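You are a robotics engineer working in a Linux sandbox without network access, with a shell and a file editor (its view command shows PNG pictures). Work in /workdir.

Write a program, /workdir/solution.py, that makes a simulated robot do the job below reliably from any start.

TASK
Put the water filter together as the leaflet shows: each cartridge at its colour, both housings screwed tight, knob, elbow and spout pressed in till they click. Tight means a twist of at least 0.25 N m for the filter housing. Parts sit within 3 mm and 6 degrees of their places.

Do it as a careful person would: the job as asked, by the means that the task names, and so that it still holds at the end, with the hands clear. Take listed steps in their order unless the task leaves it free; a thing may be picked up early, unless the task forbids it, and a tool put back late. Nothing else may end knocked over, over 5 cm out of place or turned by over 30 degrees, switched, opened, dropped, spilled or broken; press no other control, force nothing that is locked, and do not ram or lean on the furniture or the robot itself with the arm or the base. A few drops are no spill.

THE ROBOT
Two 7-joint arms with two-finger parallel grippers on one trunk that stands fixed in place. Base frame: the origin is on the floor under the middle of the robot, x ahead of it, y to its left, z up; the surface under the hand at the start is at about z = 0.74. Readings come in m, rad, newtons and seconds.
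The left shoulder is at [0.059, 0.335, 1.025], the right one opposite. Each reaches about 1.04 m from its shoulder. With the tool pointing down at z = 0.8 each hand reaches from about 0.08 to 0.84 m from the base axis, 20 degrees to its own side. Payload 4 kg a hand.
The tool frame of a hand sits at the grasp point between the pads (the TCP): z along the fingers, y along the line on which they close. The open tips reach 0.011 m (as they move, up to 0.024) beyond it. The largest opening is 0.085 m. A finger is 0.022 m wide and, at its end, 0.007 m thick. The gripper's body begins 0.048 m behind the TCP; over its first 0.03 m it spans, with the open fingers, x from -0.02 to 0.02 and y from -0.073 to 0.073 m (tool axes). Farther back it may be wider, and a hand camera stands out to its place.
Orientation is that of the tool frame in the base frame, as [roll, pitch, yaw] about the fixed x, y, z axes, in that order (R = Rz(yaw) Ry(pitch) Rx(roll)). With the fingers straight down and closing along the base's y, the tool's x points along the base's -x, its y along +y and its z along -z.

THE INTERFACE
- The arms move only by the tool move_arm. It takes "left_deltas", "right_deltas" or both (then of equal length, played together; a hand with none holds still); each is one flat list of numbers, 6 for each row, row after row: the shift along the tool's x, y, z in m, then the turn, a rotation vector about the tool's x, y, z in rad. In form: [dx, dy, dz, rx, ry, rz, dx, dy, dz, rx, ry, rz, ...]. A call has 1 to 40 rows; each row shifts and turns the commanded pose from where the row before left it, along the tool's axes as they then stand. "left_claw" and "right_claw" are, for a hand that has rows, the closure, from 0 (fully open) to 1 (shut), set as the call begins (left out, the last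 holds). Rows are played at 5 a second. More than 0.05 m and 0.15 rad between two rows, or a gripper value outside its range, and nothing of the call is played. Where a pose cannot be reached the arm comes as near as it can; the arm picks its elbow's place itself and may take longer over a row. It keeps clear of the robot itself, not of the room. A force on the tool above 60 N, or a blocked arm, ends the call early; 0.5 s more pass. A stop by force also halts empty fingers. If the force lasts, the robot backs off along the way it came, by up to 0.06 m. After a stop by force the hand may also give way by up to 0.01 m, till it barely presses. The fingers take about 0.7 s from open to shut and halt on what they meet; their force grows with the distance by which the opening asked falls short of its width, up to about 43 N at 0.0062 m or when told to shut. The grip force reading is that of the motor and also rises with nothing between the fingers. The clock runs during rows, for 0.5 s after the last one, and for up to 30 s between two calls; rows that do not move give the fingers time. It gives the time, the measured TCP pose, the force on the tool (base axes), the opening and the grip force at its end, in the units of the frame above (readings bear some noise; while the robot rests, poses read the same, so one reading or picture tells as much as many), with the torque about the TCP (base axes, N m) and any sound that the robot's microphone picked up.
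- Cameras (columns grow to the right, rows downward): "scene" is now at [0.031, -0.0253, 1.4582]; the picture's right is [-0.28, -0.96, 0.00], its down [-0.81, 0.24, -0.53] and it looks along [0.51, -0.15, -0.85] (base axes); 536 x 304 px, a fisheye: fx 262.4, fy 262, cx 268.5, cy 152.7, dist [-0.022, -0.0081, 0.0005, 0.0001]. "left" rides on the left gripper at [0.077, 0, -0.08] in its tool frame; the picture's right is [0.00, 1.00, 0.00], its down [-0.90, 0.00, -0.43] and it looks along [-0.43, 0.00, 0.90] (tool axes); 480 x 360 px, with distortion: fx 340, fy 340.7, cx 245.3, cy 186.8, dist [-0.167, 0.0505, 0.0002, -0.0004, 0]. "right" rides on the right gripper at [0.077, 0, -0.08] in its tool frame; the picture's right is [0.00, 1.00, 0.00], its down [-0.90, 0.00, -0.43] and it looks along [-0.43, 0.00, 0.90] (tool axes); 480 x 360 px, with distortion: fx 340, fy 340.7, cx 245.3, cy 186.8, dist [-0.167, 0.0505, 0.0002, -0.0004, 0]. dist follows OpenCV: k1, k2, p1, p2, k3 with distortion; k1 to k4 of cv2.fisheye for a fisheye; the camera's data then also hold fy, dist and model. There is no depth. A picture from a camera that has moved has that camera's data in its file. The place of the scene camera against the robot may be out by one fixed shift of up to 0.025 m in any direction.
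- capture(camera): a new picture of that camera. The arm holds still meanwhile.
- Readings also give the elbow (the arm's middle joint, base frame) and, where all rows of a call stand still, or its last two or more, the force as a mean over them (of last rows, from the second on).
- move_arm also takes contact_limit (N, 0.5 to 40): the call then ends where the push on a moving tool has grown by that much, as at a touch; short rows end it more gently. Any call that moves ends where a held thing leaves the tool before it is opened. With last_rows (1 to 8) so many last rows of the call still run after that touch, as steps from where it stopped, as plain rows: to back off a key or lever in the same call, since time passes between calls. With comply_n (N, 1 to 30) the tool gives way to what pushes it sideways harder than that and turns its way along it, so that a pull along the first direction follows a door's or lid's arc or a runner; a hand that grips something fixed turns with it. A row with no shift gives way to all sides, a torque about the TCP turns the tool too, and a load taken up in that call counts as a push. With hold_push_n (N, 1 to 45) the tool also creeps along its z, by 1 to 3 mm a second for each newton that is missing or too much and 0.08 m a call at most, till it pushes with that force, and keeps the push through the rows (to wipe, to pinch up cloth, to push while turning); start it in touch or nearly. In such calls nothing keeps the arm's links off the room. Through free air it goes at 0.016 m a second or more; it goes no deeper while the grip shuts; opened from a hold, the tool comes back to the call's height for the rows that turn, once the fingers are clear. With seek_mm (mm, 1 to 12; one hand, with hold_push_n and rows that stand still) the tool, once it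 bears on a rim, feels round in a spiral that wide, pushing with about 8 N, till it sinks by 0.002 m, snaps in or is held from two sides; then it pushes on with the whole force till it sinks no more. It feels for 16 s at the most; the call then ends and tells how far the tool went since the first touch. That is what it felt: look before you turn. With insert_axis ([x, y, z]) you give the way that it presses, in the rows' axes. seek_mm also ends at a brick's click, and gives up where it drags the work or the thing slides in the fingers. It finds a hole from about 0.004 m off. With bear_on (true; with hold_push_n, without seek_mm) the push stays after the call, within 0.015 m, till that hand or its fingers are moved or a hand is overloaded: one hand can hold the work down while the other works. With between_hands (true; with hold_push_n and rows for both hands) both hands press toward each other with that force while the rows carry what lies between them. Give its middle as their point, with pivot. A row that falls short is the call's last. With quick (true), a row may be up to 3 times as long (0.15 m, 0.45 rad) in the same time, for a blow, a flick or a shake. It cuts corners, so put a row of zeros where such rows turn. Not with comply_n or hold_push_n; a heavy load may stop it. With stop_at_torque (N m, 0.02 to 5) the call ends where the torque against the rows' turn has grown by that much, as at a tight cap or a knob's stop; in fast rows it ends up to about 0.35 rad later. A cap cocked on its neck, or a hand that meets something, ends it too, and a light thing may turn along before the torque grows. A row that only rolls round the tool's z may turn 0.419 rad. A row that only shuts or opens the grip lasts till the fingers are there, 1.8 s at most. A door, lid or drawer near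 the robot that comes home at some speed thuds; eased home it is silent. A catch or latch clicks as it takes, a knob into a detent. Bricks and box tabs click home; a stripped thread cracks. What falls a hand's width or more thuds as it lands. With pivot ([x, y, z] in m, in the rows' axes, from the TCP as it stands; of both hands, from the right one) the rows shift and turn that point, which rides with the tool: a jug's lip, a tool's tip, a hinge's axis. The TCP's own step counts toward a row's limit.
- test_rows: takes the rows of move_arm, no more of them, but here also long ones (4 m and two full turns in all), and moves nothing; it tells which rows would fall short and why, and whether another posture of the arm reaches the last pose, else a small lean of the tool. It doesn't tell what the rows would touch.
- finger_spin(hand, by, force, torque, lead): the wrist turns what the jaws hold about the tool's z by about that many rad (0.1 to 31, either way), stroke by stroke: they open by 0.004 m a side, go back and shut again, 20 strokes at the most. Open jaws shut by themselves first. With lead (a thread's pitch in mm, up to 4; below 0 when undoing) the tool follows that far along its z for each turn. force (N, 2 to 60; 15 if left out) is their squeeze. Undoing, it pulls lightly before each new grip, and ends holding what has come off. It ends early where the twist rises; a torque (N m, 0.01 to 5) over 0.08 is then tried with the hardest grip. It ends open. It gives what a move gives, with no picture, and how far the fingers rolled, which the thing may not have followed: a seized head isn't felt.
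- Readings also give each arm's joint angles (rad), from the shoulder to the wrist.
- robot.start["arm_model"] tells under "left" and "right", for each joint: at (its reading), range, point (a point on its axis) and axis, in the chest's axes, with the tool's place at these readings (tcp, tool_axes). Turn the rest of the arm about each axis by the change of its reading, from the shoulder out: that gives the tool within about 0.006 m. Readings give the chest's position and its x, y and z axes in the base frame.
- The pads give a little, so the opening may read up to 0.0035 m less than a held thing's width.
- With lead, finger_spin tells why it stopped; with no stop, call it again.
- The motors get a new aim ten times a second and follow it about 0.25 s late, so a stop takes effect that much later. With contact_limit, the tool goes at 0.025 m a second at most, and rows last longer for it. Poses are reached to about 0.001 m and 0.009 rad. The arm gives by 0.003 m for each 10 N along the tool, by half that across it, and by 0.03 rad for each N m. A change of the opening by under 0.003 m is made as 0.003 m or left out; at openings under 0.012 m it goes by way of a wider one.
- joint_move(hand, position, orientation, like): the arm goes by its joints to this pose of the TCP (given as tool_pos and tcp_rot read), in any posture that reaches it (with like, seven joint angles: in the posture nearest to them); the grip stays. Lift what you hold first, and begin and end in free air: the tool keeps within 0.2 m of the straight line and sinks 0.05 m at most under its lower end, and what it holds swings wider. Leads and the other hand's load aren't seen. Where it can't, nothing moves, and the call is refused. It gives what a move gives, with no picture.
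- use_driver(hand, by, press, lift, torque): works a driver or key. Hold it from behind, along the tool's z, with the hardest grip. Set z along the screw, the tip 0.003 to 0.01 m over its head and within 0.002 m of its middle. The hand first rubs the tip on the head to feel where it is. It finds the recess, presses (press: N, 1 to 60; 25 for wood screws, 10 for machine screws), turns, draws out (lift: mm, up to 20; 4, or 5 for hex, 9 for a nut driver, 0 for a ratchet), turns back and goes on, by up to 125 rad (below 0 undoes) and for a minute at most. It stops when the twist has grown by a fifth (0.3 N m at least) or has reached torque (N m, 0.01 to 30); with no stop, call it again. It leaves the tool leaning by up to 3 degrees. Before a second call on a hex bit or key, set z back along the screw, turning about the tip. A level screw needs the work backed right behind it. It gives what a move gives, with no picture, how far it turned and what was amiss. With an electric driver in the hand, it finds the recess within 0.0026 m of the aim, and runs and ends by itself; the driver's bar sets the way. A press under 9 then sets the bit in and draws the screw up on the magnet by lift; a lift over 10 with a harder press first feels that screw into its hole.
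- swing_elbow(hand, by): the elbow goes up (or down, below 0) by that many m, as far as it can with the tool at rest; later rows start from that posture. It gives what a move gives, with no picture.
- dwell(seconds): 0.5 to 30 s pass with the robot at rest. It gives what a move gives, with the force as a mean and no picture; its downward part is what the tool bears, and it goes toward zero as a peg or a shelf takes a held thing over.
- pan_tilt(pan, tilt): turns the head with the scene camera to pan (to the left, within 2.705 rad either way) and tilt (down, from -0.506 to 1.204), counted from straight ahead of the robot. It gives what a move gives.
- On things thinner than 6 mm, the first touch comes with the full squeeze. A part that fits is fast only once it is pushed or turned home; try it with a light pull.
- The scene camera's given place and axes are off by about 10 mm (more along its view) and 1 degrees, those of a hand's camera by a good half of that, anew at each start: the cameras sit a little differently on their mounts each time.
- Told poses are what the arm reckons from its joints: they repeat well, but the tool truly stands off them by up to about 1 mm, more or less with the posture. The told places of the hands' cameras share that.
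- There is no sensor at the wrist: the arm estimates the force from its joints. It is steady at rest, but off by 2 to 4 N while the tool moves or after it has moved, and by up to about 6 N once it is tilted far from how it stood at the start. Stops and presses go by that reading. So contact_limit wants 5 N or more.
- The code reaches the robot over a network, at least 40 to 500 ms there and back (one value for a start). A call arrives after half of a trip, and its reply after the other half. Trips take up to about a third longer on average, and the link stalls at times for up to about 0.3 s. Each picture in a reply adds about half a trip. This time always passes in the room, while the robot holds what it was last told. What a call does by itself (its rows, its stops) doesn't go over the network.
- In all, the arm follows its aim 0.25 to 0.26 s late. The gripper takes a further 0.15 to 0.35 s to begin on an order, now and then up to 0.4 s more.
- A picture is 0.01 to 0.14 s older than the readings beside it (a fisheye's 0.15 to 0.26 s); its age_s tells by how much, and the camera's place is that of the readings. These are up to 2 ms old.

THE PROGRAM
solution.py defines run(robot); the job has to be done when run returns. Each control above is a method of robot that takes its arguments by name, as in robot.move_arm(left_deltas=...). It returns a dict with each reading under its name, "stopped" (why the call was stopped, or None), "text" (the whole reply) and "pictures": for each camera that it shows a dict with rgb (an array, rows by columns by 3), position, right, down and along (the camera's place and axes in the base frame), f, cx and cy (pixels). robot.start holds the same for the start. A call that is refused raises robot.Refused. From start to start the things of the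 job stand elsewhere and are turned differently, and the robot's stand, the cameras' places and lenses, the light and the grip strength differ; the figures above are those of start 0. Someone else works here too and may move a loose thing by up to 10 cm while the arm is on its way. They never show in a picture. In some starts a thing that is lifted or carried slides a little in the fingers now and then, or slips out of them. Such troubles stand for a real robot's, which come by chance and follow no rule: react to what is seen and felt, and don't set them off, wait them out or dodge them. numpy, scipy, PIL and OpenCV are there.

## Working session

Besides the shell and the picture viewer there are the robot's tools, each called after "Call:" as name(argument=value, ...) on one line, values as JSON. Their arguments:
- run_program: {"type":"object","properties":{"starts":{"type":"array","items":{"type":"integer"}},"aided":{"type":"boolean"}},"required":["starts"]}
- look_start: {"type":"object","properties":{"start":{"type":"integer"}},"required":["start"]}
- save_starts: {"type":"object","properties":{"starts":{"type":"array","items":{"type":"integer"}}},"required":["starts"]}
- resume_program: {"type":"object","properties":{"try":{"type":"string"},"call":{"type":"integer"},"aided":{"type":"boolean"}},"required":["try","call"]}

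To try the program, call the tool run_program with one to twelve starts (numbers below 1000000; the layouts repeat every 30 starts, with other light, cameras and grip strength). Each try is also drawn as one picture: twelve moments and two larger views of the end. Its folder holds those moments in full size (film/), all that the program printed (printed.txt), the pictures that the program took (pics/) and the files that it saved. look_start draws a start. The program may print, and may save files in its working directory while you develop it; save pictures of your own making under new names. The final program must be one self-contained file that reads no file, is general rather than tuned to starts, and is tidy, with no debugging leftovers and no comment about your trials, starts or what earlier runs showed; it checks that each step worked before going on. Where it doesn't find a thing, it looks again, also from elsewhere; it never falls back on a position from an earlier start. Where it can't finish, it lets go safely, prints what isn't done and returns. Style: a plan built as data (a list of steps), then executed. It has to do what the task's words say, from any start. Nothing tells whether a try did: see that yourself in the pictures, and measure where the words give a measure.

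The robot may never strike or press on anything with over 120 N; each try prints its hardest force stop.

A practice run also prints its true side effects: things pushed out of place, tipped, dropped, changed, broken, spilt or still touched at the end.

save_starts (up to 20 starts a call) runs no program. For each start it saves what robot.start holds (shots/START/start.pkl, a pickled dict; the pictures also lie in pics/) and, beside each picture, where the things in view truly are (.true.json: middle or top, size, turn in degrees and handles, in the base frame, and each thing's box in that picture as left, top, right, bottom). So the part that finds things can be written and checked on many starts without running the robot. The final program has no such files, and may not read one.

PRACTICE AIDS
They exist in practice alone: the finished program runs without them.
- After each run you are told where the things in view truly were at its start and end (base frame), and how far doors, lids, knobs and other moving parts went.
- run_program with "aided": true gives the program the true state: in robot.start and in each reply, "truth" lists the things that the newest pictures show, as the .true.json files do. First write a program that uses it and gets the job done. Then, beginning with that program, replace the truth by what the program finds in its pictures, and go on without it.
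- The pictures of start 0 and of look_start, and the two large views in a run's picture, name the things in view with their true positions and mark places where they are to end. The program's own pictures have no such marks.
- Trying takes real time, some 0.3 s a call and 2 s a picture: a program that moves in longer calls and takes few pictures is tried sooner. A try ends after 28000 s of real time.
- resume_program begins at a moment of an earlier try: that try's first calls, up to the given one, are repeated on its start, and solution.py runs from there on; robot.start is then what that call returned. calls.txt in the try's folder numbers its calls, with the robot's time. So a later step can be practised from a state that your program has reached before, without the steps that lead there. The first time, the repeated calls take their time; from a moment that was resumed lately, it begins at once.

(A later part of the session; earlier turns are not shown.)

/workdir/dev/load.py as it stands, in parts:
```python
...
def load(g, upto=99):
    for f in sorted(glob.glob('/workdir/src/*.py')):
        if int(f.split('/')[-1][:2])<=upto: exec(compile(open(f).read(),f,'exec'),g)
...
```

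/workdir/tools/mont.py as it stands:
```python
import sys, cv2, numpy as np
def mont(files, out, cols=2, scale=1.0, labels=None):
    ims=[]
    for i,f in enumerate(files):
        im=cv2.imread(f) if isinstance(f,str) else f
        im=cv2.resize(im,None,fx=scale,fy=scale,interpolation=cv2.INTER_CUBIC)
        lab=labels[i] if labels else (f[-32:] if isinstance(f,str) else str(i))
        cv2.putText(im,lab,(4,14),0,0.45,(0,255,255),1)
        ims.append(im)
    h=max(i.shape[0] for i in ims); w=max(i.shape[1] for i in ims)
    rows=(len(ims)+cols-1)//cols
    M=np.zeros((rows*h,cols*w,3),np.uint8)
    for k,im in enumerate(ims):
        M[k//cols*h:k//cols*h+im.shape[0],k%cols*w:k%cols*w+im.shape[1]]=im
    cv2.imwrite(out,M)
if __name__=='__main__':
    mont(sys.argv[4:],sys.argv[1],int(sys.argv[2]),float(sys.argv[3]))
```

```bash
cd /workdir; cat src/00_head.py src/10_geometry.py src/20_solids.py src/40_arm.py src/50_view.py
```

```text
"""Assembles the water filter as its leaflet shows."""
from itertools import product

import cv2
import numpy as np
from scipy.spatial.transform import Rotation

# ---------------------------------------------------------------- geometry

UP = np.array([0.0, 0.0, 1.0])


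def unit(v):
    v = np.asarray(v, float)
    return v / np.maximum(np.linalg.norm(v, axis=-1, keepdims=True), 1e-12)


def rotation(vec):
    """Rotation matrices of rotation vectors, of any leading shape."""
    vec = np.asarray(vec, float)
    return Rotation.from_rotvec(vec.reshape(-1, 3)).as_matrix().reshape(vec.shape[:-1] + (3, 3))


def about(axis, angle):
    """Rotations about one axis, given as 0, 1 or 2."""
    return rotation(np.asarray(angle, float)[..., None] * np.eye(3)[axis])


def pose(R=None, p=(0.0, 0.0, 0.0)):
    R = np.eye(3) if R is None else np.asarray(R, float)
    p = np.asarray(p, float)
    T = np.zeros(np.broadcast_shapes(R.shape[:-2], p.shape[:-1]) + (4, 4))
    T[..., :3, :3], T[..., :3, 3], T[..., 3, 3] = R, p, 1.0
    return T


def inverse(T):
    R = np.swapaxes(T[..., :3, :3], -1, -2)
    return pose(R, -(R @ T[..., :3, 3:])[..., 0])


def apply(T, points):
    """Points (n, 3) carried by a pose or by a stack of poses."""
    return np.asarray(points, float) @ np.swapaxes(T[..., :3, :3], -1, -2) + T[..., None, :3, 3]


def place(T, point):
    return T[..., :3, :3] @ np.asarray(point, float) + T[..., :3, 3]


def shifted(T, shift):
    """The pose moved along the base's axes."""
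    return pose(T[..., :3, :3], T[..., :3, 3] + shift)


def backed(T, distance):
    """The pose drawn back along its own z."""
    return shifted(T, -distance * T[..., :3, 2])


def nudged(T, step, centre=(0.0, 0.0, 0.0)):
    """The pose after a shift and a turn (six numbers, own axes) about its own point centre."""
    step = np.asarray(step, float)
    R = rotation(step[..., 3:])
    return T @ pose(R, step[..., :3] + centre - R @ np.asarray(centre, float))


def difference(A, B, centre=(0.0, 0.0, 0.0)):
    """The step that nudges pose A to pose B."""
    D = inverse(A) @ B
    return np.r_[place(D, centre) - centre, Rotation.from_matrix(D[:3, :3]).as_rotvec()]


def frame(z, x=None):
    """Axes with this z, and with x as near to the given one as may be."""
    z = unit(z)
    x = np.eye(3)[np.argmin(np.abs(z), axis=-1)] if x is None else np.asarray(x, float)
    x = unit(x - z * np.sum(x * z, axis=-1, keepdims=True))
    return np.stack([x, np.cross(z, x), np.broadcast_to(z, x.shape)], axis=-1)


def angle_between(a, b):
    return np.arccos(np.clip(np.sum(unit(a) * unit(b), axis=-1), -1.0, 1.0))


def wrapped(angle):
    return (angle + np.pi) % (2 * np.pi) - np.pi


def mm(*values):
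    return np.array(values, float) / 1000.0


# ---------------------------------------------------------------- shapes

BLUE, ORANGE, RED, DARK, WHITE, PLEATS, STEEL, GLASS, WOOD, MAT, BLACK, CLOTH, TABLE = range(13)
RIMS, LIMBS = 1, 2


def rod(a, b, radius, colour, bore=0.0, edges=RIMS | LIMBS):
    """A cylinder from a to b, in mm; edges tells which of its edges are sharp enough to fit."""
    a, b = mm(*a), mm(*b)
    size = np.r_[mm(radius, bore), np.linalg.norm(b - a) / 2]
    return [(pose(frame(b - a), (a + b) / 2), size, False, colour, edges)]


def post(x, y, low, high, radius, colour, **more):
    return rod((x, y, low), (x, y, high), radius, colour, **more)


def block(low, high, colour, edges=RIMS, T=np.eye(4)):
    """A box between two corners, in mm."""
    low, high = mm(*low), mm(*high)
    return [(T @ pose(p=(low + high) / 2), np.abs(high - low) / 2, True, colour, edges)]


def bend(centre, u, v, radius, angles, thickness, colour):
    """A round tube bent along a circle in the plane of u and v, in mm."""
    half = 0.6 * radius * abs(angles[1] - angles[0])
    u, v, out = np.array(u), np.array(v), []
    for a in angles:
        p = centre + radius * (np.cos(a) * u + np.sin(a) * v)
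        t = half * (np.cos(a) * v - np.sin(a) * u)
        out += rod(p - t, p + t, thickness / 2, colour, edges=LIMBS)
    return out


class Solids:
    """Cylinders (radius, bore, half length) and boxes (half sizes), each with a pose and a colour."""

    def __init__(self, items):
        self.items = list(items)
        self.T, self.size, self.box, self.colour, self.edges = (np.array(c) for c in zip(*self.items))

    def at(self, T):
        return [(T @ item[0], *item[1:]) for item in self.items]

    def local(self, points):
        R = self.T[:, :3, :3]
        turned = points @ R.transpose(1, 0, 2).reshape(3, -1)
        return turned.reshape(points.shape[:-1] + (-1, 3)) - np.einsum("kji,kj->ki", R, self.T[:, :3, 3])

    def distance(self, points):
        """Signed distance from each point to the nearest solid; bores count as filled."""
        flat = points.reshape(-1, 3)
        out = np.full(len(flat), np.inf)
        for T, size, box, _, _ in self.items:
            x, y, z = T[:3, :3].T @ flat.T - (T[:3, 3] @ T[:3, :3])[:, None]
            if box:
                gaps = [np.abs(x) - size[0], np.abs(y) - size[1], np.abs(z) - size[2]]
            else:
                gaps = [np.sqrt(x * x + y * y) - size[0], np.abs(z) - size[2]]
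            outside = np.sqrt(sum(np.maximum(g, 0.0) ** 2 for g in gaps))
            np.minimum(out, outside + np.minimum(np.max(gaps, axis=0), 0.0), out=out)
        return out.reshape(points.shape[:-1])

    def cast(self, eye, rays, shrink=0.0):
        """Distance along each unit ray to the first opaque solid, and that solid's colour."""
        o = self.local(eye)
        d = self.local(eye + rays) - o
        d = np.where(np.abs(d) < 1e-9, 1e-9, d)
        half = self.size - shrink
        a, b = (-half - o) / d, (half - o) / d
        near, far = np.minimum(a, b), np.maximum(a, b)
        slope = d[..., 0] ** 2 + d[..., 1] ** 2
        middle = -(o[:, 0] * d[..., 0] + o[:, 1] * d[..., 1]) / slope
        miss = o[:, 0] ** 2 + o[:, 1] ** 2 - middle ** 2 * slope
        chord = np.sqrt(np.maximum(half[:, 0] ** 2 - miss, 0.0) / slope)
        bore = np.where(self.size[:, 1] > 0, self.size[:, 1] + shrink, 0.0)
        hollow = np.sqrt(np.maximum(bore ** 2 - miss, 0.0) / slope)
        enter = np.maximum(near[..., 2], middle - chord)
        enter = np.where(np.abs(enter - middle) < hollow, middle + hollow, enter)
        enter = np.where(self.box, near.max(axis=-1), enter)
        leave = np.where(self.box, far.min(axis=-1), np.minimum(far[..., 2], middle + chord))
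        hit = (enter < leave) & (enter > 0) & (half[:, 2] > 0) & (self.colour != GLASS)
        enter = np.where(hit, enter, np.inf)
        first = enter.argmin(axis=-1)
        depth = enter[np.arange(len(rays)), first]
        return depth, np.where(np.isfinite(depth), self.colour[first], TABLE)

    def outline(self, eye, spacing):
        """Points, tangents and solid numbers along the edges that may show from the eye."""
        out = []

        def line(a, b):
            n = int(np.clip(np.linalg.norm(b - a) / spacing, 1, 40))
            return a + (np.arange(n)[:, None] + 0.5) / n * (b - a), np.tile(unit(b - a), (n, 1))

        def circle(radius, z):
            a = np.linspace(0, 2 * np.pi, int(max(2 * np.pi * radius / spacing, 10)), endpoint=False)
            return (np.c_[radius * np.cos(a), radius * np.sin(a), np.full(len(a), z)],
                    np.c_[-np.sin(a), np.cos(a), 0 * a])

        for k, ((T, size, box, _, edges), e) in enumerate(zip(self.items, self.local(eye))):
            curves = []
            if box and edges:
                for axis, s, t in product(range(3), (-1, 1), (-1, 1)):
                    if size[axis] > spacing and (size[2] > 0.001 or np.roll([1, s, t], axis)[2] > 0):
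                        curves.append(line(size * np.roll([-1, s, t], axis), size * np.roll([1, s, t], axis)))
            if not box and edges & RIMS:
                curves += [circle(r, z) for r in size[:2] if r > 0 for z in (-size[2], size[2])]
            if not box and edges & LIMBS and np.hypot(*e[:2]) > 1.05 * size[0]:
                for side in (-1, 1):
                    a = np.arctan2(e[1], e[0]) + side * np.arccos(size[0] / np.hypot(*e[:2]))
                    foot = size[0] * np.array([np.cos(a), np.sin(a), 0.0])
                    curves.append(line(foot - size[2] * UP, foot + size[2] * UP))
            out += [(apply(T, p), t @ T[:3, :3].T, np.full(len(p), k)) for p, t in curves]
        return (np.concatenate(c) for c in zip(*out))

    def skin(self, spacing, inset=0.0):
        """Points spread over the solids' sides, with their colours."""
        out = []
        for T, size, box, colour, _ in self.items:
            half = np.maximum((size if box else size[[0, 0, 2]]) - inset, 0.0)
            x, y, z = (np.linspace(-h, h, int(2 * h / spacing) + 2) if 4 * h > spacing else [0.0] for h in half)
            if box:
                p = np.array(list(product(x, y, z)))
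            else:
                turns = np.linspace(0, 2 * np.pi, int(max(2 * np.pi * half[0] / spacing, 4)), endpoint=False)
                p = np.array([(half[0] * np.cos(a), half[0] * np.sin(a), h) for a in turns for h in z])
            out.append((apply(T, p), np.full(len(p), colour)))
        return [np.concatenate(c) for c in zip(*out)]


# ---------------------------------------------------------------- the arms' kinematics

class Arm:
    """Kinematics of one arm: a ball shoulder, an elbow and a ball wrist, with small offsets."""

    def __init__(self, model, chest):
        self.low, self.high = np.array(model["range"]).T
        self.points, self.axes = apply(chest, model["point"]), unit(model["axis"]) @ chest[:3, :3].T
        x, _, z = model["tool_axes"]
        self.tool = chest @ pose(frame(z, x), model["tcp"])
        links = self.links(-np.array(model["at"]))
        self.points = np.array([place(T, p) for T, p in zip(links, self.points)])
        self.axes = np.array([T[:3, :3] @ a for T, a in zip(links, self.axes)])
        self.tool = links[-1] @ self.tool
        self.signs = np.sign(self.axes[np.arange(7), [2, 1, 2, 1, 2, 1, 2]])
        self.shoulder = np.r_[self.points[0, :2], self.points[1, 2]]
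        self.upper, self.fore = np.diff(self.points[[1, 3, 5], 2])
        self.hand = self.tool[2, 3] - self.points[5, 2]

    def links(self, q):
        """How each link is displaced from the model's posture at the joint angles q."""
        T, out = np.eye(4), []
        for i in range(7):
            R = rotation(q[..., i, None] * self.axes[i])
            T = T @ pose(R, self.points[i] - R @ self.points[i])
            out.append(T)
        return out

    def forward(self, q):
        """Tool pose, elbow and wrist at the joint angles q."""
        links = self.links(np.asarray(q, float))
        return links[6] @ self.tool, place(links[3], self.points[3]), place(links[5], self.points[5])

    def sketch(self, T, swivel=0.0):
        """Joint angles, elbow, wrist and spare reach for tool poses, the offsets left out."""
        wrist = T[..., :3, 3] - self.hand * T[..., :3, 2]
        line = wrist - self.shoulder
        span = np.linalg.norm(line, axis=-1)
        spare = self.upper + self.fore - span
        span = np.minimum(span, self.upper + self.fore - 1e-4)
        line = unit(line)
        across = unit(np.cross(UP, line))
        lift = np.cos(swivel) * np.cross(line, across) + np.sin(swivel) * across
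        along = (self.upper ** 2 - self.fore ** 2 + span ** 2) / (2 * span)
        height = np.sqrt(np.maximum(self.upper ** 2 - along ** 2, 1e-8))
        elbow = self.shoulder + along[..., None] * line + height[..., None] * lift
        bend = angle_between(elbow - self.shoulder, wrist - elbow)
        upper = frame(elbow - self.shoulder, wrist - elbow)
        rest = np.swapaxes(upper @ about(1, bend), -1, -2) @ T[..., :3, :3] @ self.tool[:3, :3].T
        q = np.stack([*self.ball(upper), bend, *self.ball(rest)], axis=-1) * self.signs
        return q, elbow, wrist, spare

    @staticmethod
    def ball(R):
        return (np.arctan2(R[..., 1, 2], R[..., 0, 2]), np.arccos(np.clip(R[..., 2, 2], -1, 1)),
                np.arctan2(R[..., 2, 1], -R[..., 2, 0]))

    @staticmethod
    def flipped(q, joint):
        """The same posture with the ball joint that begins at this joint turned the other way."""
        q = q.copy()
        q[..., [joint, joint + 2]] = wrapped(q[..., [joint, joint + 2]] + np.pi)
        q[..., joint + 1] *= -1
        return q

    def margin(self, q):
        """Distance to the nearest joint end, the elbow's stretch left out."""
        room = np.minimum(q - self.low, self.high - q)
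        room[..., 3] = self.high[3] - q[..., 3]
        return room.min(axis=-1)

    def solve(self, T, q):
        """The joint angles near q that reach the pose T, or None."""
        q = np.array(q, float)
        for _ in range(25):
            links = self.links(q)
            tool = links[6] @ self.tool
            error = np.r_[T[:3, 3] - tool[:3, 3],
                          0.3 * Rotation.from_matrix(T[:3, :3] @ tool[:3, :3].T).as_rotvec()]
            if np.abs(error).max() < 3e-4:
                return q
            axes = np.array([L[:3, :3] @ a for L, a in zip(links, self.axes)])
            levers = tool[:3, 3] - np.array([place(L, p) for L, p in zip(links, self.points)])
            J = np.vstack([np.cross(axes, levers).T, 0.3 * axes.T])
            step = J.T @ np.linalg.solve(J @ J.T + 1e-4 * np.eye(6), error)
            q = np.clip(q + step * min(1.0, 0.3 / np.abs(step).max()), self.low, self.high)
        return None


# ---------------------------------------------------------------- pictures

# A weighting of red, green and blue that is higher on each colour than on what lies around it.
EDGE_CUES = {BLUE: (-1.0, 0.0, 1.0), ORANGE: (1.0, 0.0, -1.0), RED: (1.0, -1.0, 0.0), WOOD: (1.0, 0.0, -1.0),
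             DARK: (-0.33, -0.34, -0.33), BLACK: (-0.33, -0.34, -0.33), WHITE: (0.33, 0.34, 0.33),
             MAT: (-1.0, 0.2, 0.3)}
NO_CONTRAST = {BLUE: (), ORANGE: (WOOD, RED), RED: (ORANGE,), WOOD: (ORANGE, RED), DARK: (BLACK, PLEATS, STEEL),
               BLACK: (DARK, PLEATS, STEEL), WHITE: (TABLE, STEEL), MAT: (DARK, BLACK, BLUE, PLEATS, STEEL)}


def sample(image, pixels):
    """The image's values at pixels (n, m, 2), interpolated."""
    return cv2.remap(image, pixels.astype(np.float32), None, cv2.INTER_LINEAR, borderMode=cv2.BORDER_REPLICATE)


class Camera:
    """A lens, and the error of its mount as far as it has been measured."""

    def __init__(self, picture):
        self.focal = np.array([picture["f"], picture["fy"]])
        self.centre = np.array([picture["cx"], picture["cy"]])
        self.dist, self.fisheye = np.array(picture["dist"], float), picture["model"] == "fisheye"
        self.shape = picture["rgb"].shape[:2]
        self.correction = np.eye(4)

    def project(self, p):
        """Pixels of points in the camera's frame; those out of its field land far outside."""
        z = np.maximum(p[..., 2], 1e-4)
        x, y = p[..., 0] / z, p[..., 1] / z
        r2 = x * x + y * y
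        if self.fisheye:
            r = np.sqrt(r2) + 1e-9
            t = np.arctan(r)
            gain = t * np.polyval(np.r_[self.dist[::-1], 1.0], t * t) / r
            x, y = x * gain, y * gain
        else:
            k1, k2, p1, p2, k3 = self.dist
            r2 = np.minimum(r2, 1.6)
            gain = 1 + r2 * (k1 + r2 * (k2 + r2 * k3))
            x, y = (x * gain + 2 * p1 * x * y + p2 * (r2 + 2 * x * x),
                    y * gain + 2 * p2 * x * y + p1 * (r2 + 2 * y * y))
        pixels = np.stack([x, y], axis=-1) * self.focal + self.centre
        return np.where(p[..., 2:] > 0.01, np.clip(pixels, -2000, 2000), -2000.0)

    def rays(self, pixels):
        K = np.array([[self.focal[0], 0, self.centre[0]], [0, self.focal[1], self.centre[1]], [0, 0, 1]])
        undistort = cv2.fisheye.undistortPoints if self.fisheye else cv2.undistortPoints
        flat = undistort(np.asarray(pixels, float).reshape(-1, 1, 2), K, self.dist)[:, 0]
        return unit(np.c_[flat, np.ones(len(flat))])

    def inside(self, pixels, border=0):
        return np.all((pixels >= border) & (pixels <= np.array(self.shape[::-1]) - 1 - border), axis=-1)


class View:
    """One picture, with the place that it was taken from and the hands that may hide part of it."""

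    def __init__(self, camera, picture, tool=None, hands=()):
        self.camera, self.tool, self.hands = camera, tool, list(hands)
        axes = np.column_stack([picture["right"], picture["down"], picture["along"]])
        self.told = pose(Rotation.from_matrix(axes).as_matrix(), picture["position"])
        self.rgb = cv2.GaussianBlur(picture["rgb"].astype(np.float32), (0, 0), 0.6)

    @property
    def pose(self):
        return self.told @ self.camera.correction

    @property
    def eye(self):
        return self.pose[:3, 3]

    def project(self, points):
        return self.camera.project((points - self.eye) @ self.pose[:3, :3])

    def rays(self, pixels):
        return self.camera.rays(pixels) @ self.pose[:3, :3].T

    def edges(self, shape, T, others):
        """The visible colour borders of a shape at T: points (own frame), pixels, outward normals, solids."""
        eye = self.eye
        pixel = np.linalg.norm(T[:3, 3] - eye) / self.camera.focal[0]
        own, tangents, solid = shape.outline(place(inverse(T), eye), max(4 * pixel, 0.0015))
        keep = self.camera.inside(self.project(apply(T, own)), 4)
        own, tangents, solid = own[keep], tangents[keep] @ T[:3, :3].T, solid[keep]
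        if not len(own):
            return own, own[:, :2], own[:, :2], solid
        points, colour = apply(T, own), shape.colour[solid]
        world = Solids(shape.at(T) + others + self.hands)
        rays, depth = unit(points - eye), np.linalg.norm(points - eye, axis=1)
        side = np.cross(tangents, rays)
        keep = (world.cast(eye, rays, 0.0003)[0] > depth) & (np.linalg.norm(side, axis=1) > 0.25)
        side = unit(side)
        plus, minus = (world.cast(eye, unit(rays + s * side / self.camera.focal[0]))[1] for s in (1.3, -1.3))
        keep &= ((plus == colour) != (minus == colour)) | (colour == GLASS)
        beyond = np.where(plus == colour, minus, plus)
        keep &= np.array([b not in NO_CONTRAST.get(c, ()) for c, b in zip(colour, beyond)])
        pixels = self.project(points)
        outward = self.project(points + 1e-4 * side * np.where(plus == colour, -1, 1)[:, None]) - pixels
        normals = unit(self.project(points + 1e-4 * tangents) - pixels) @ np.array([[0, 1], [-1, 0]])
        normals *= np.sign(np.sum(normals * outward, axis=1))[:, None]
        return own[keep], pixels[keep], normals[keep], solid[keep]

    def nearest_steps(self, pixels, normals, colours, reach):
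        """For each edge point, how far along its normal the picture steps in colour, and how strongly."""
        offsets = np.arange(-reach - 1.5, reach + 1.51, 0.5)
        line = pixels[:, None] + offsets[:, None] * normals[:, None]
        along = normals[:, None, ::-1] * [1, -1]
        profile = sum(sample(self.rgb, line + s * along) for s in (-1, 0, 1)) / 3
        fall = profile[:, :-4] - profile[:, 4:]
        cues = np.array([EDGE_CUES.get(c, (0, 0, 0)) for c in colours], float)
        signed = np.einsum("nmc,nc->nm", fall, cues)
        strength = np.where(cues.any(axis=1)[:, None], signed, np.linalg.norm(fall, axis=2) / 1.7)
        before, here, after, offsets = strength[:, :-2], strength[:, 1:-1], strength[:, 2:], offsets[3:-3]
        peaks = np.where((here >= before) & (here > after), np.maximum(here, 0), 0)
        best = np.argmax(np.sqrt(peaks) * np.exp(-0.5 * (offsets / reach) ** 2), axis=1)
        a, b, c, peak = (v[np.arange(len(best)), best] for v in (before, here, after, peaks))
        return offsets[best] + np.clip(0.25 * (a - c) / np.minimum(a - 2 * b + c, -1e-6), -0.25, 0.25), peak


class Match:
    """A shape's edges in one view, each paired with the colour step that lies nearest in the picture."""

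    def __init__(self, view, shape, T, others, reach):
        self.view = view
        self.points, pixels, self.normals, self.solid = view.edges(shape, T, others)
        self.colours = shape.colour[self.solid]
        self.offsets = strength = np.zeros(0)
        if len(pixels):
            self.offsets, strength = view.nearest_steps(pixels, self.normals, self.colours, reach)
        self.targets = pixels + self.offsets[:, None] * self.normals
        self.sure = np.clip((strength - 3.0) / 9.0, 0.0, 1.0)
        trust = np.where(np.isin(self.colours, (GLASS, PLEATS, STEEL)), 0.4, 1.0)
        self.weights = self.sure * trust * min(1.0, 6.0 / np.sqrt(len(pixels) + 1))

    def residuals(self, T, camera_pose=None):
        camera_pose = self.view.pose if camera_pose is None else camera_pose
        pixels = self.view.camera.project(apply(inverse(camera_pose) @ T, self.points))
        return np.sum((pixels - self.targets) * self.normals, axis=1)


def least_squares(residuals, weights, x, spread, tolerance, rounds=4):
    """Robust fit of the numbers x, which are expected within spread of zero; tolerance in pixels."""
    x, spread = np.array(x, float), np.asarray(spread, float)
    r = residuals(x)
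    J = np.column_stack([(residuals(x + 1e-5 * e) - r) / 1e-5 for e in np.eye(len(x))])
    start = x.copy()
    for _ in range(rounds):
        now = r + J @ (x - start)
        w = weights / (1 + (now / tolerance) ** 2) ** 2 / 0.5 ** 2
        x -= np.linalg.solve(J.T @ (J * w[:, None]) + np.diag(spread ** -2.0), J.T @ (w * now) + x / spread ** 2)
    return x
```

```bash
cd /workdir; cat dev/xlib.py dev/load.py tools/truth.py; cat dev/geo2.py | head -120; ls shots/1 shots/1/pics; python3 -c "
import json
d=json.load(open('shots/1/pics/000_scene.true.json'))
print(json.dumps(d)[:3500])"
```

```text
import numpy as np, pickle, time
from scipy.spatial.transform import Rotation as Rot
def rpy(r): return Rot.from_euler('xyz', r).as_matrix()
def unit(v): v=np.asarray(v,float); return v/np.linalg.norm(v)
def frame(z,x):
    z=unit(z); x=np.asarray(x,float); x=unit(x-z*(x@z)); return np.column_stack([x,np.cross(z,x),z])
def down(yaw): return frame([0,0,-1],[-np.cos(yaw),-np.sin(yaw),0])
class X:
    def __init__(s,robot):
        s.r=robot; s.last=robot.start; s.shots=[]
    def pose(s,h): return np.array(s.last[h+'_tool_pos']), rpy(s.last[h+'_tcp_rot'])
    def call(s,name,**k):
        t=time.time(); r=getattr(s.r,name)(**k)
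        if 'left_tool_pos' in r: s.last=r
        print('>>',name,{a:b for a,b in k.items() if 'deltas' not in a},'real %.1f'%(time.time()-t),'t',r.get('t'),'stopped',r.get('stopped'),list(r.get('pictures',{})))
        return r
    def rows(s,h,p,R,step=0.04,turn=0.14,n=None):
        p0,R0=s.pose(h); p=np.asarray(p,float)
        rv=Rot.from_matrix(R0.T@R).as_rotvec()
        n=n or max(1,int(np.ceil(max(np.linalg.norm(p-p0)/step,np.linalg.norm(rv)/turn))))
        out=[]
        for i in range(n):
            Ri=R0@Rot.from_rotvec(rv*i/n).as_matrix()
            out+=list(Ri.T@(p-p0)/n)+list(rv/n)
        return [float(v) for v in out]
    def go(s,h,p,R=None,step=0.04,still=0,claw=None,**k):
        if R is None: R=s.pose(h)[1]
        if claw is not None: k[h+'_claw']=claw
        r=s.call('move_arm',**{h+'_deltas':s.rows(h,p,R,step)+[0.]*6*still},**k)
        p1,R1=s.pose(h)
        print('   err mm',np.round((p1-p)*1000,1),'deg',np.round(np.degrees(Rot.from_matrix(R.T@R1).as_rotvec()),2),'F',r[h+'_wrist_force'],'w',r[h+'_gripper_width'])
        return r
    def jm(s,h,p,R,**k):
        return s.call('joint_move',hand=h,position=[float(v) for v in p],orientation=[float(v) for v in Rot.from_matrix(R).as_euler('xyz')],**k)
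    def shot(s,h):
        r=s.call('capture',camera=h); s.shots.append((h,r)); return r
    def save(s): pickle.dump(s.shots,open('shots.pkl','wb'))
def look(target,dist,direction,xhint):
    "tool pose whose camera looks along direction at target"
    C=frame(direction,xhint); a=np.arctan2(0.43,0.9)
    R=C@Rot.from_rotvec([0,a,0]).as_matrix()
    return np.asarray(target)-unit(direction)*dist-R@[0.077,0,-0.08],R
import glob, pickle, numpy as np, cv2, sys
sys.path.insert(0,'/workdir/tools')
from mont import mont
def load(g, upto=99):
    for f in sorted(glob.glob('/workdir/src/*.py')):
        if int(f.split('/')[-1][:2])<=upto: exec(compile(open(f).read(),f,'exec'),g)
def overlay(view, matches, scale=2, rgb=None):
    im=cv2.resize(np.clip(view.rgb if rgb is None else rgb,0,255).astype(np.uint8)[...,::-1],None,fx=scale,fy=scale,interpolation=cv2.INTER_CUBIC)
    for m in matches:
        for t,o,n,s in zip(m.targets,m.offsets,m.normals,m.sure):
            p=(t-o*n+0.5)*scale-0.5
            cv2.circle(im,tuple(np.round(p*8).astype(int)),8,(0,255,0) if abs(o)<1 and s>0.3 else (0,0,255),-1,cv2.LINE_AA,3)
    return im
import json, glob, numpy as np
def load(s):
    T={}
    for c in ['scene','left','right']:
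        for t in json.load(open(f'/workdir/shots/{s}/pics/000_{c}.true.json'))['things']:
            T[(t['name'],tuple(t['centre']))]=t
    return list(T.values())
if __name__=='__main__':
    from collections import defaultdict
    rows=defaultdict(list)
    for s in range(30):
        T=load(s)
        b=[t for t in T if t['name']=='filter base']
        if not b: print(s,'none',[t['name'] for t in T]); continue
        b=b[0]; b['foot_top_z']=[0.74]
        a=np.radians(b['yaw']); R=np.array([[np.cos(a),np.sin(a)],[-np.sin(a),np.cos(a)]])
        print(s,'board',b['centre'],b['yaw'],b['foot_top_z'],len(T))
        for t in T:
            p=R@(np.array(t['centre'][:2])-b['centre'][:2])
            rows[t['name']].append(f"{s:2d} ({p[0]*1000:5.0f},{p[1]*1000:5.0f},{(t['centre'][2]-b['foot_top_z'][0])*1000:4.0f}) y{(t.get('yaw',0)-b['yaw']+180)%360-180:5.0f} t{t.get('tilt',-1):3d}")
    for k,v in rows.items():
        if k=='filter parts board': continue
        print(k)
        for i in range(0,len(v),4): print('  ',' | '.join(v[i:i+4]))
from geo import *
P,X=pickle.load(open('geo.pkl','rb'))
for g,(_,_,x) in zip(groups,X):
    g['x']=x; g['cam'].correction=nudged(np.eye(4),x[:6])
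    for v in g['views']: v.hands=fingers(P,v.w).at(v.tool)
ST=station(P)
def cart(Q,c): return post(0,0,0,Q['h'],Q['r'],c)+post(0,0,Q['h'],Q['H'],Q['p'],c)
def spout(Q):
    return post(0,0,12,Q['ch'],Q['cr'],STEEL,edges=LIMBS)+post(0,0,Q['ch']+5,Q['z'],Q['t'],STEEL,edges=LIMBS)+bend((Q['R'],0,Q['z']),(1,0,0),(0,0,1),Q['R'],(np.arange(12)+.5)*np.pi/12,2*Q['t'],STEEL)+post(2*Q['R'],0,Q['e'],Q['z'],Q['t'],STEEL)
def elbow(Q):
    return post(0,0,0,Q['a'],Q['sr'],BLUE)+post(0,0,Q['a'],Q['b'],Q['r'],BLUE)+post(0,0,Q['b'],Q['H'],Q['n'],BLUE)+rod((0,0,Q['z']),(-Q['m'],0,Q['z']),Q['br'],BLUE)+rod((-Q['m'],0,Q['z']),(-Q['L'],0,Q['z']),Q['tr'],BLUE)
def lying(p,ang,c,z=None):
    a=np.radians(ang); ax=np.array([np.cos(a),np.sin(a),0]); return pose(frame(ax,z if z is not None else UP),mm(*p)-c/1000*ax)
J={'resin':(lambda Q:cart(Q,ORANGE),dict(h=82,H=92,r=17,p=5),[(0,pose(p=mm(-256,39,12))),(28,pose(p=mm(-214,33,12)))]),
 'pleat':(lambda Q:post(0,0,0,Q['c'],Q['r'],PLEATS)+post(0,0,Q['c'],Q['h'],Q['R'],WHITE)+post(0,0,Q['h'],92,5,WHITE),dict(c=76,h=82,r=16,R=17),[(0,pose(p=mm(-170,-25,12))),(28,pose(p=mm(-179,-44,12))),(3,pose(p=mm(-197,-1,12)))]),
 'disc':(lambda Q:post(0,0,0,Q['h'],Q['r'],DARK,bore=5.5),dict(h=8,r=20.8),[(0,pose(p=mm(-172,54,12))),(28,pose(p=mm(-289,62,12))),(3,pose(p=mm(-204,106,12))),(28,pose(p=mm(42,-127,12)))]),
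 'housing':(lambda Q:post(0,0,0,Q['h'],Q['r'],BLUE,bore=22)+post(0,0,Q['h'],Q['H'],Q['t'],GLASS),dict(h=22,r=26.2,t=24,H=112),[(3,pose(p=mm(175,65,12))),(3,pose(p=mm(260,65,12))),(28,pose(p=mm(175,65,12))),(0,lying((181,104,37),170,56)),(0,lying((265,75,37),-123,56))]),
 'knob':(lambda Q:post(0,0,0,Q['h'],Q['r'],BLUE),dict(h=20,r=13),[(3,pose(p=mm(281,-124,12))),(28,pose(p=mm(285,-179,0)))]),
 'elbow':(elbow,dict(a=12,b=28,H=44,sr=5,r=9,n=7,z=37,m=17,L=25,br=6,tr=5),[(0,lying((172,-95,21),39+0,22,[-0.63,0.77,0]))]),
 'spout':(spout,dict(ch=26,cr=9,z=100,t=4.5,R=24,e=85),[(s,pose(p=mm(185,-35,15))) for s in (0,3,28)])}
ims=[]
for name,(fn,Q0,inst) in J.items():
    keys=list(Q0); x=np.zeros(6*len(inst)+len(keys)); n=6*len(inst)
    if name=='elbow': inst=[(0,pose(frame([np.cos(np.radians(39)),np.sin(np.radians(39)),0],[-np.sin(np.radians(39)),np.cos(np.radians(39)),0]),mm(179,-90,21))@pose(p=mm(8,0,-22)))]
    for reach,free in [(10,0),(8,0),(5,0),(5,1),(4,1),(3,1),(3,1),(2,1),(2,1)]:
        A=Solids(fn({k:Q0[k]+1000*d for k,d in zip(keys,x[n:])})); ms=[]
        for i,(st,T) in enumerate(inst):
            for g in groups:
                if g['st']==st:
                    S=Sof(g,g['x'])
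                    for v in g['views']:
                        m=Match(v,A,nudged(S@T,x[6*i:6*i+6]),ST.at(S),reach)
                        if len(m.points): ms.append((i,S@T,m))
        def res(x):
            B=Solids(fn({k:Q0[k]+1000*d for k,d in zip(keys,x[n:])}))
            return np.concatenate([np.sum((m.view.project(apply(nudged(T,x[6*i:6*i+6]),moved(m,A,B)))-m.targets)*m.normals,axis=1) for i,T,m in ms])
        sp=np.r_[np.concatenate([[.003,.003,.0001,.001,.001,.001] if T[2,2]>.99 and name!='spout' else [.004,.004,.0003 if name=='spout' else .004,.1,.1,.1] for _,T in inst]),np.full(len(keys),.003 if free else 1e-7)]
        x=least_squares(res,np.concatenate([m.weights for _,_,m in ms]),x,sp,reach*.5)
    print(name,{k:round(float(Q0[k]+1000*d),2) for k,d in zip(keys,x[n:])},np.round(x[:n].reshape(-1,6)*1000,1).tolist())
    for _,_,m in sorted(ms,key=lambda t:-len(t[2].points))[:2 if name in('housing','elbow','spout','pleat','resin') else 1]:
        c=m.targets.mean(0); r=max(np.abs(m.targets-c).max()+8,30); im=overlay(m.view,[m],4)
        ims.append(cv2.resize(cv2.getRectSubPix(im,(int(8*r),int(8*r)),tuple(4*c)),(400,400),interpolation=cv2.INTER_AREA))
mont(ims,'../v/a.png',4)
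shots/1:
pics
start.pkl

shots/1/pics:
000_left.json
000_left.png
000_left.true.json
000_right.json
000_right.png
000_right.true.json
000_scene.json
000_scene.png
000_scene.true.json
{"time_s": 0.0, "things": [{"name": "sealing ring", "centre": [0.749, -0.315, 0.761], "size": [0.052, 0.051, 0.004], "yaw": 90.0, "tilt": 0, "foot_top_z": [0.759, 0.763]}, {"name": "pleated cartridge", "centre": [0.685, -0.251, 0.798], "size": [0.034, 0.034, 0.092], "yaw": -35.0, "tilt": 0, "foot_top_z": [0.752, 0.844], "box": [292, 70, 304, 93]}, {"name": "centring ring", "centre": [0.552, -0.106, 0.756], "size": [0.042, 0.041, 0.008], "yaw": 78.0, "tilt": 0, "foot_top_z": [0.752, 0.76], "box": [258, 117, 271, 127]}, {"name": "sealing ring", "centre": [0.749, -0.23, 0.761], "size": [0.052, 0.051, 0.004], "yaw": 90.0, "tilt": 0, "foot_top_z": [0.759, 0.763]}, {"name": "resin cartridge", "centre": [0.59, -0.397, 0.783], "size": [0.034, 0.034, 0.092], "yaw": 164.0, "tilt": 66, "foot_top_z": [0.742, 0.823], "box": [330, 90, 356, 108]}, {"name": "centring ring", "centre": [0.824, -0.286, 0.744], "size": [0.042, 0.041, 0.008], "yaw": 0.0, "tilt": 0, "foot_top_z": [0.74, 0.748], "box": [292, 62, 302, 69]}, {"name": "filter housing", "centre": [0.574, 0.115, 0.808], "size": [0.053, 0.052, 0.112], "yaw": 90.0, "tilt": 0, "foot_top_z": [0.752, 0.864], "box": [184, 101, 208, 135]}, {"name": "filter housing", "centre": [0.503, 0.222, 0.773], "size": [0.053, 0.052, 0.112], "yaw": -144.0, "tilt": 99, "foot_top_z": [0.736, 0.81], "box": [151, 130, 185, 164]}, {"name": "swan neck spout", "centre": [0.674, 0.15, 0.817], "size": [0.061, 0.018, 0.128], "yaw": 90.0, "tilt": 4, "foot_top_z": [0.751, 0.883], "box": [172, 82, 197, 106]}, {"name": "inlet elbow", "centre": [0.809, 0.136, 0.754], "size": [0.034, 0.018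, 0.044], "yaw": -162.0, "tilt": 83, "foot_top_z": [0.732, 0.775]}, {"name": "water filter leaflet", "centre": [0.394, -0.06, 0.873], "size": [0.42, 0.193, 0.265], "yaw": 90.0, "tilt": 0, "foot_top_z": [0.74, 1.005], "box": [161, 122, 350, 207]}, {"name": "teal t-shirt", "centre": [0.543, -0.529, 0.776], "corners": [[0.643, -0.458, 0.747], [0.594, -0.427, 0.748], [0.425, -0.576, 0.752], [0.508, -0.628, 0.746]], "top_z": 0.855, "own_corners": [[0.539, -0.449, 0.745], [0.547, -0.522, 0.745], [0.445, -0.578, 0.745], [0.62, -0.474, 0.745]], "lies_open": 0.21, "neck": [0.52, -0.613, 0.749], "box": [348, 80, 408, 135]}, {"name": "ironing tray", "centre": [0.534, -0.525, 0.755], "size": [0.3, 0.23, 0.03], "yaw": 180.0, "tilt": 0, "foot_top_z": [0.74, 0.77], "box": [338, 76, 418, 152]}, {"name": "filter base", "centre": [0.639, -0.06, 0.784], "size": [0.25, 0.1, 0.064], "yaw": 90.0, "tilt": 0, "foot_top_z": [0.752, 0.816], "box": [210, 85, 286, 121]}, {"name": "filter parts board", "centre": [0.659, -0.06, 0.754], "size": [0.6, 0.28, 0.028], "yaw": 90.0, "tilt": 0, "foot_top_z": [0.74, 0.768], "box": [165, 67, 339, 149]}]}
```

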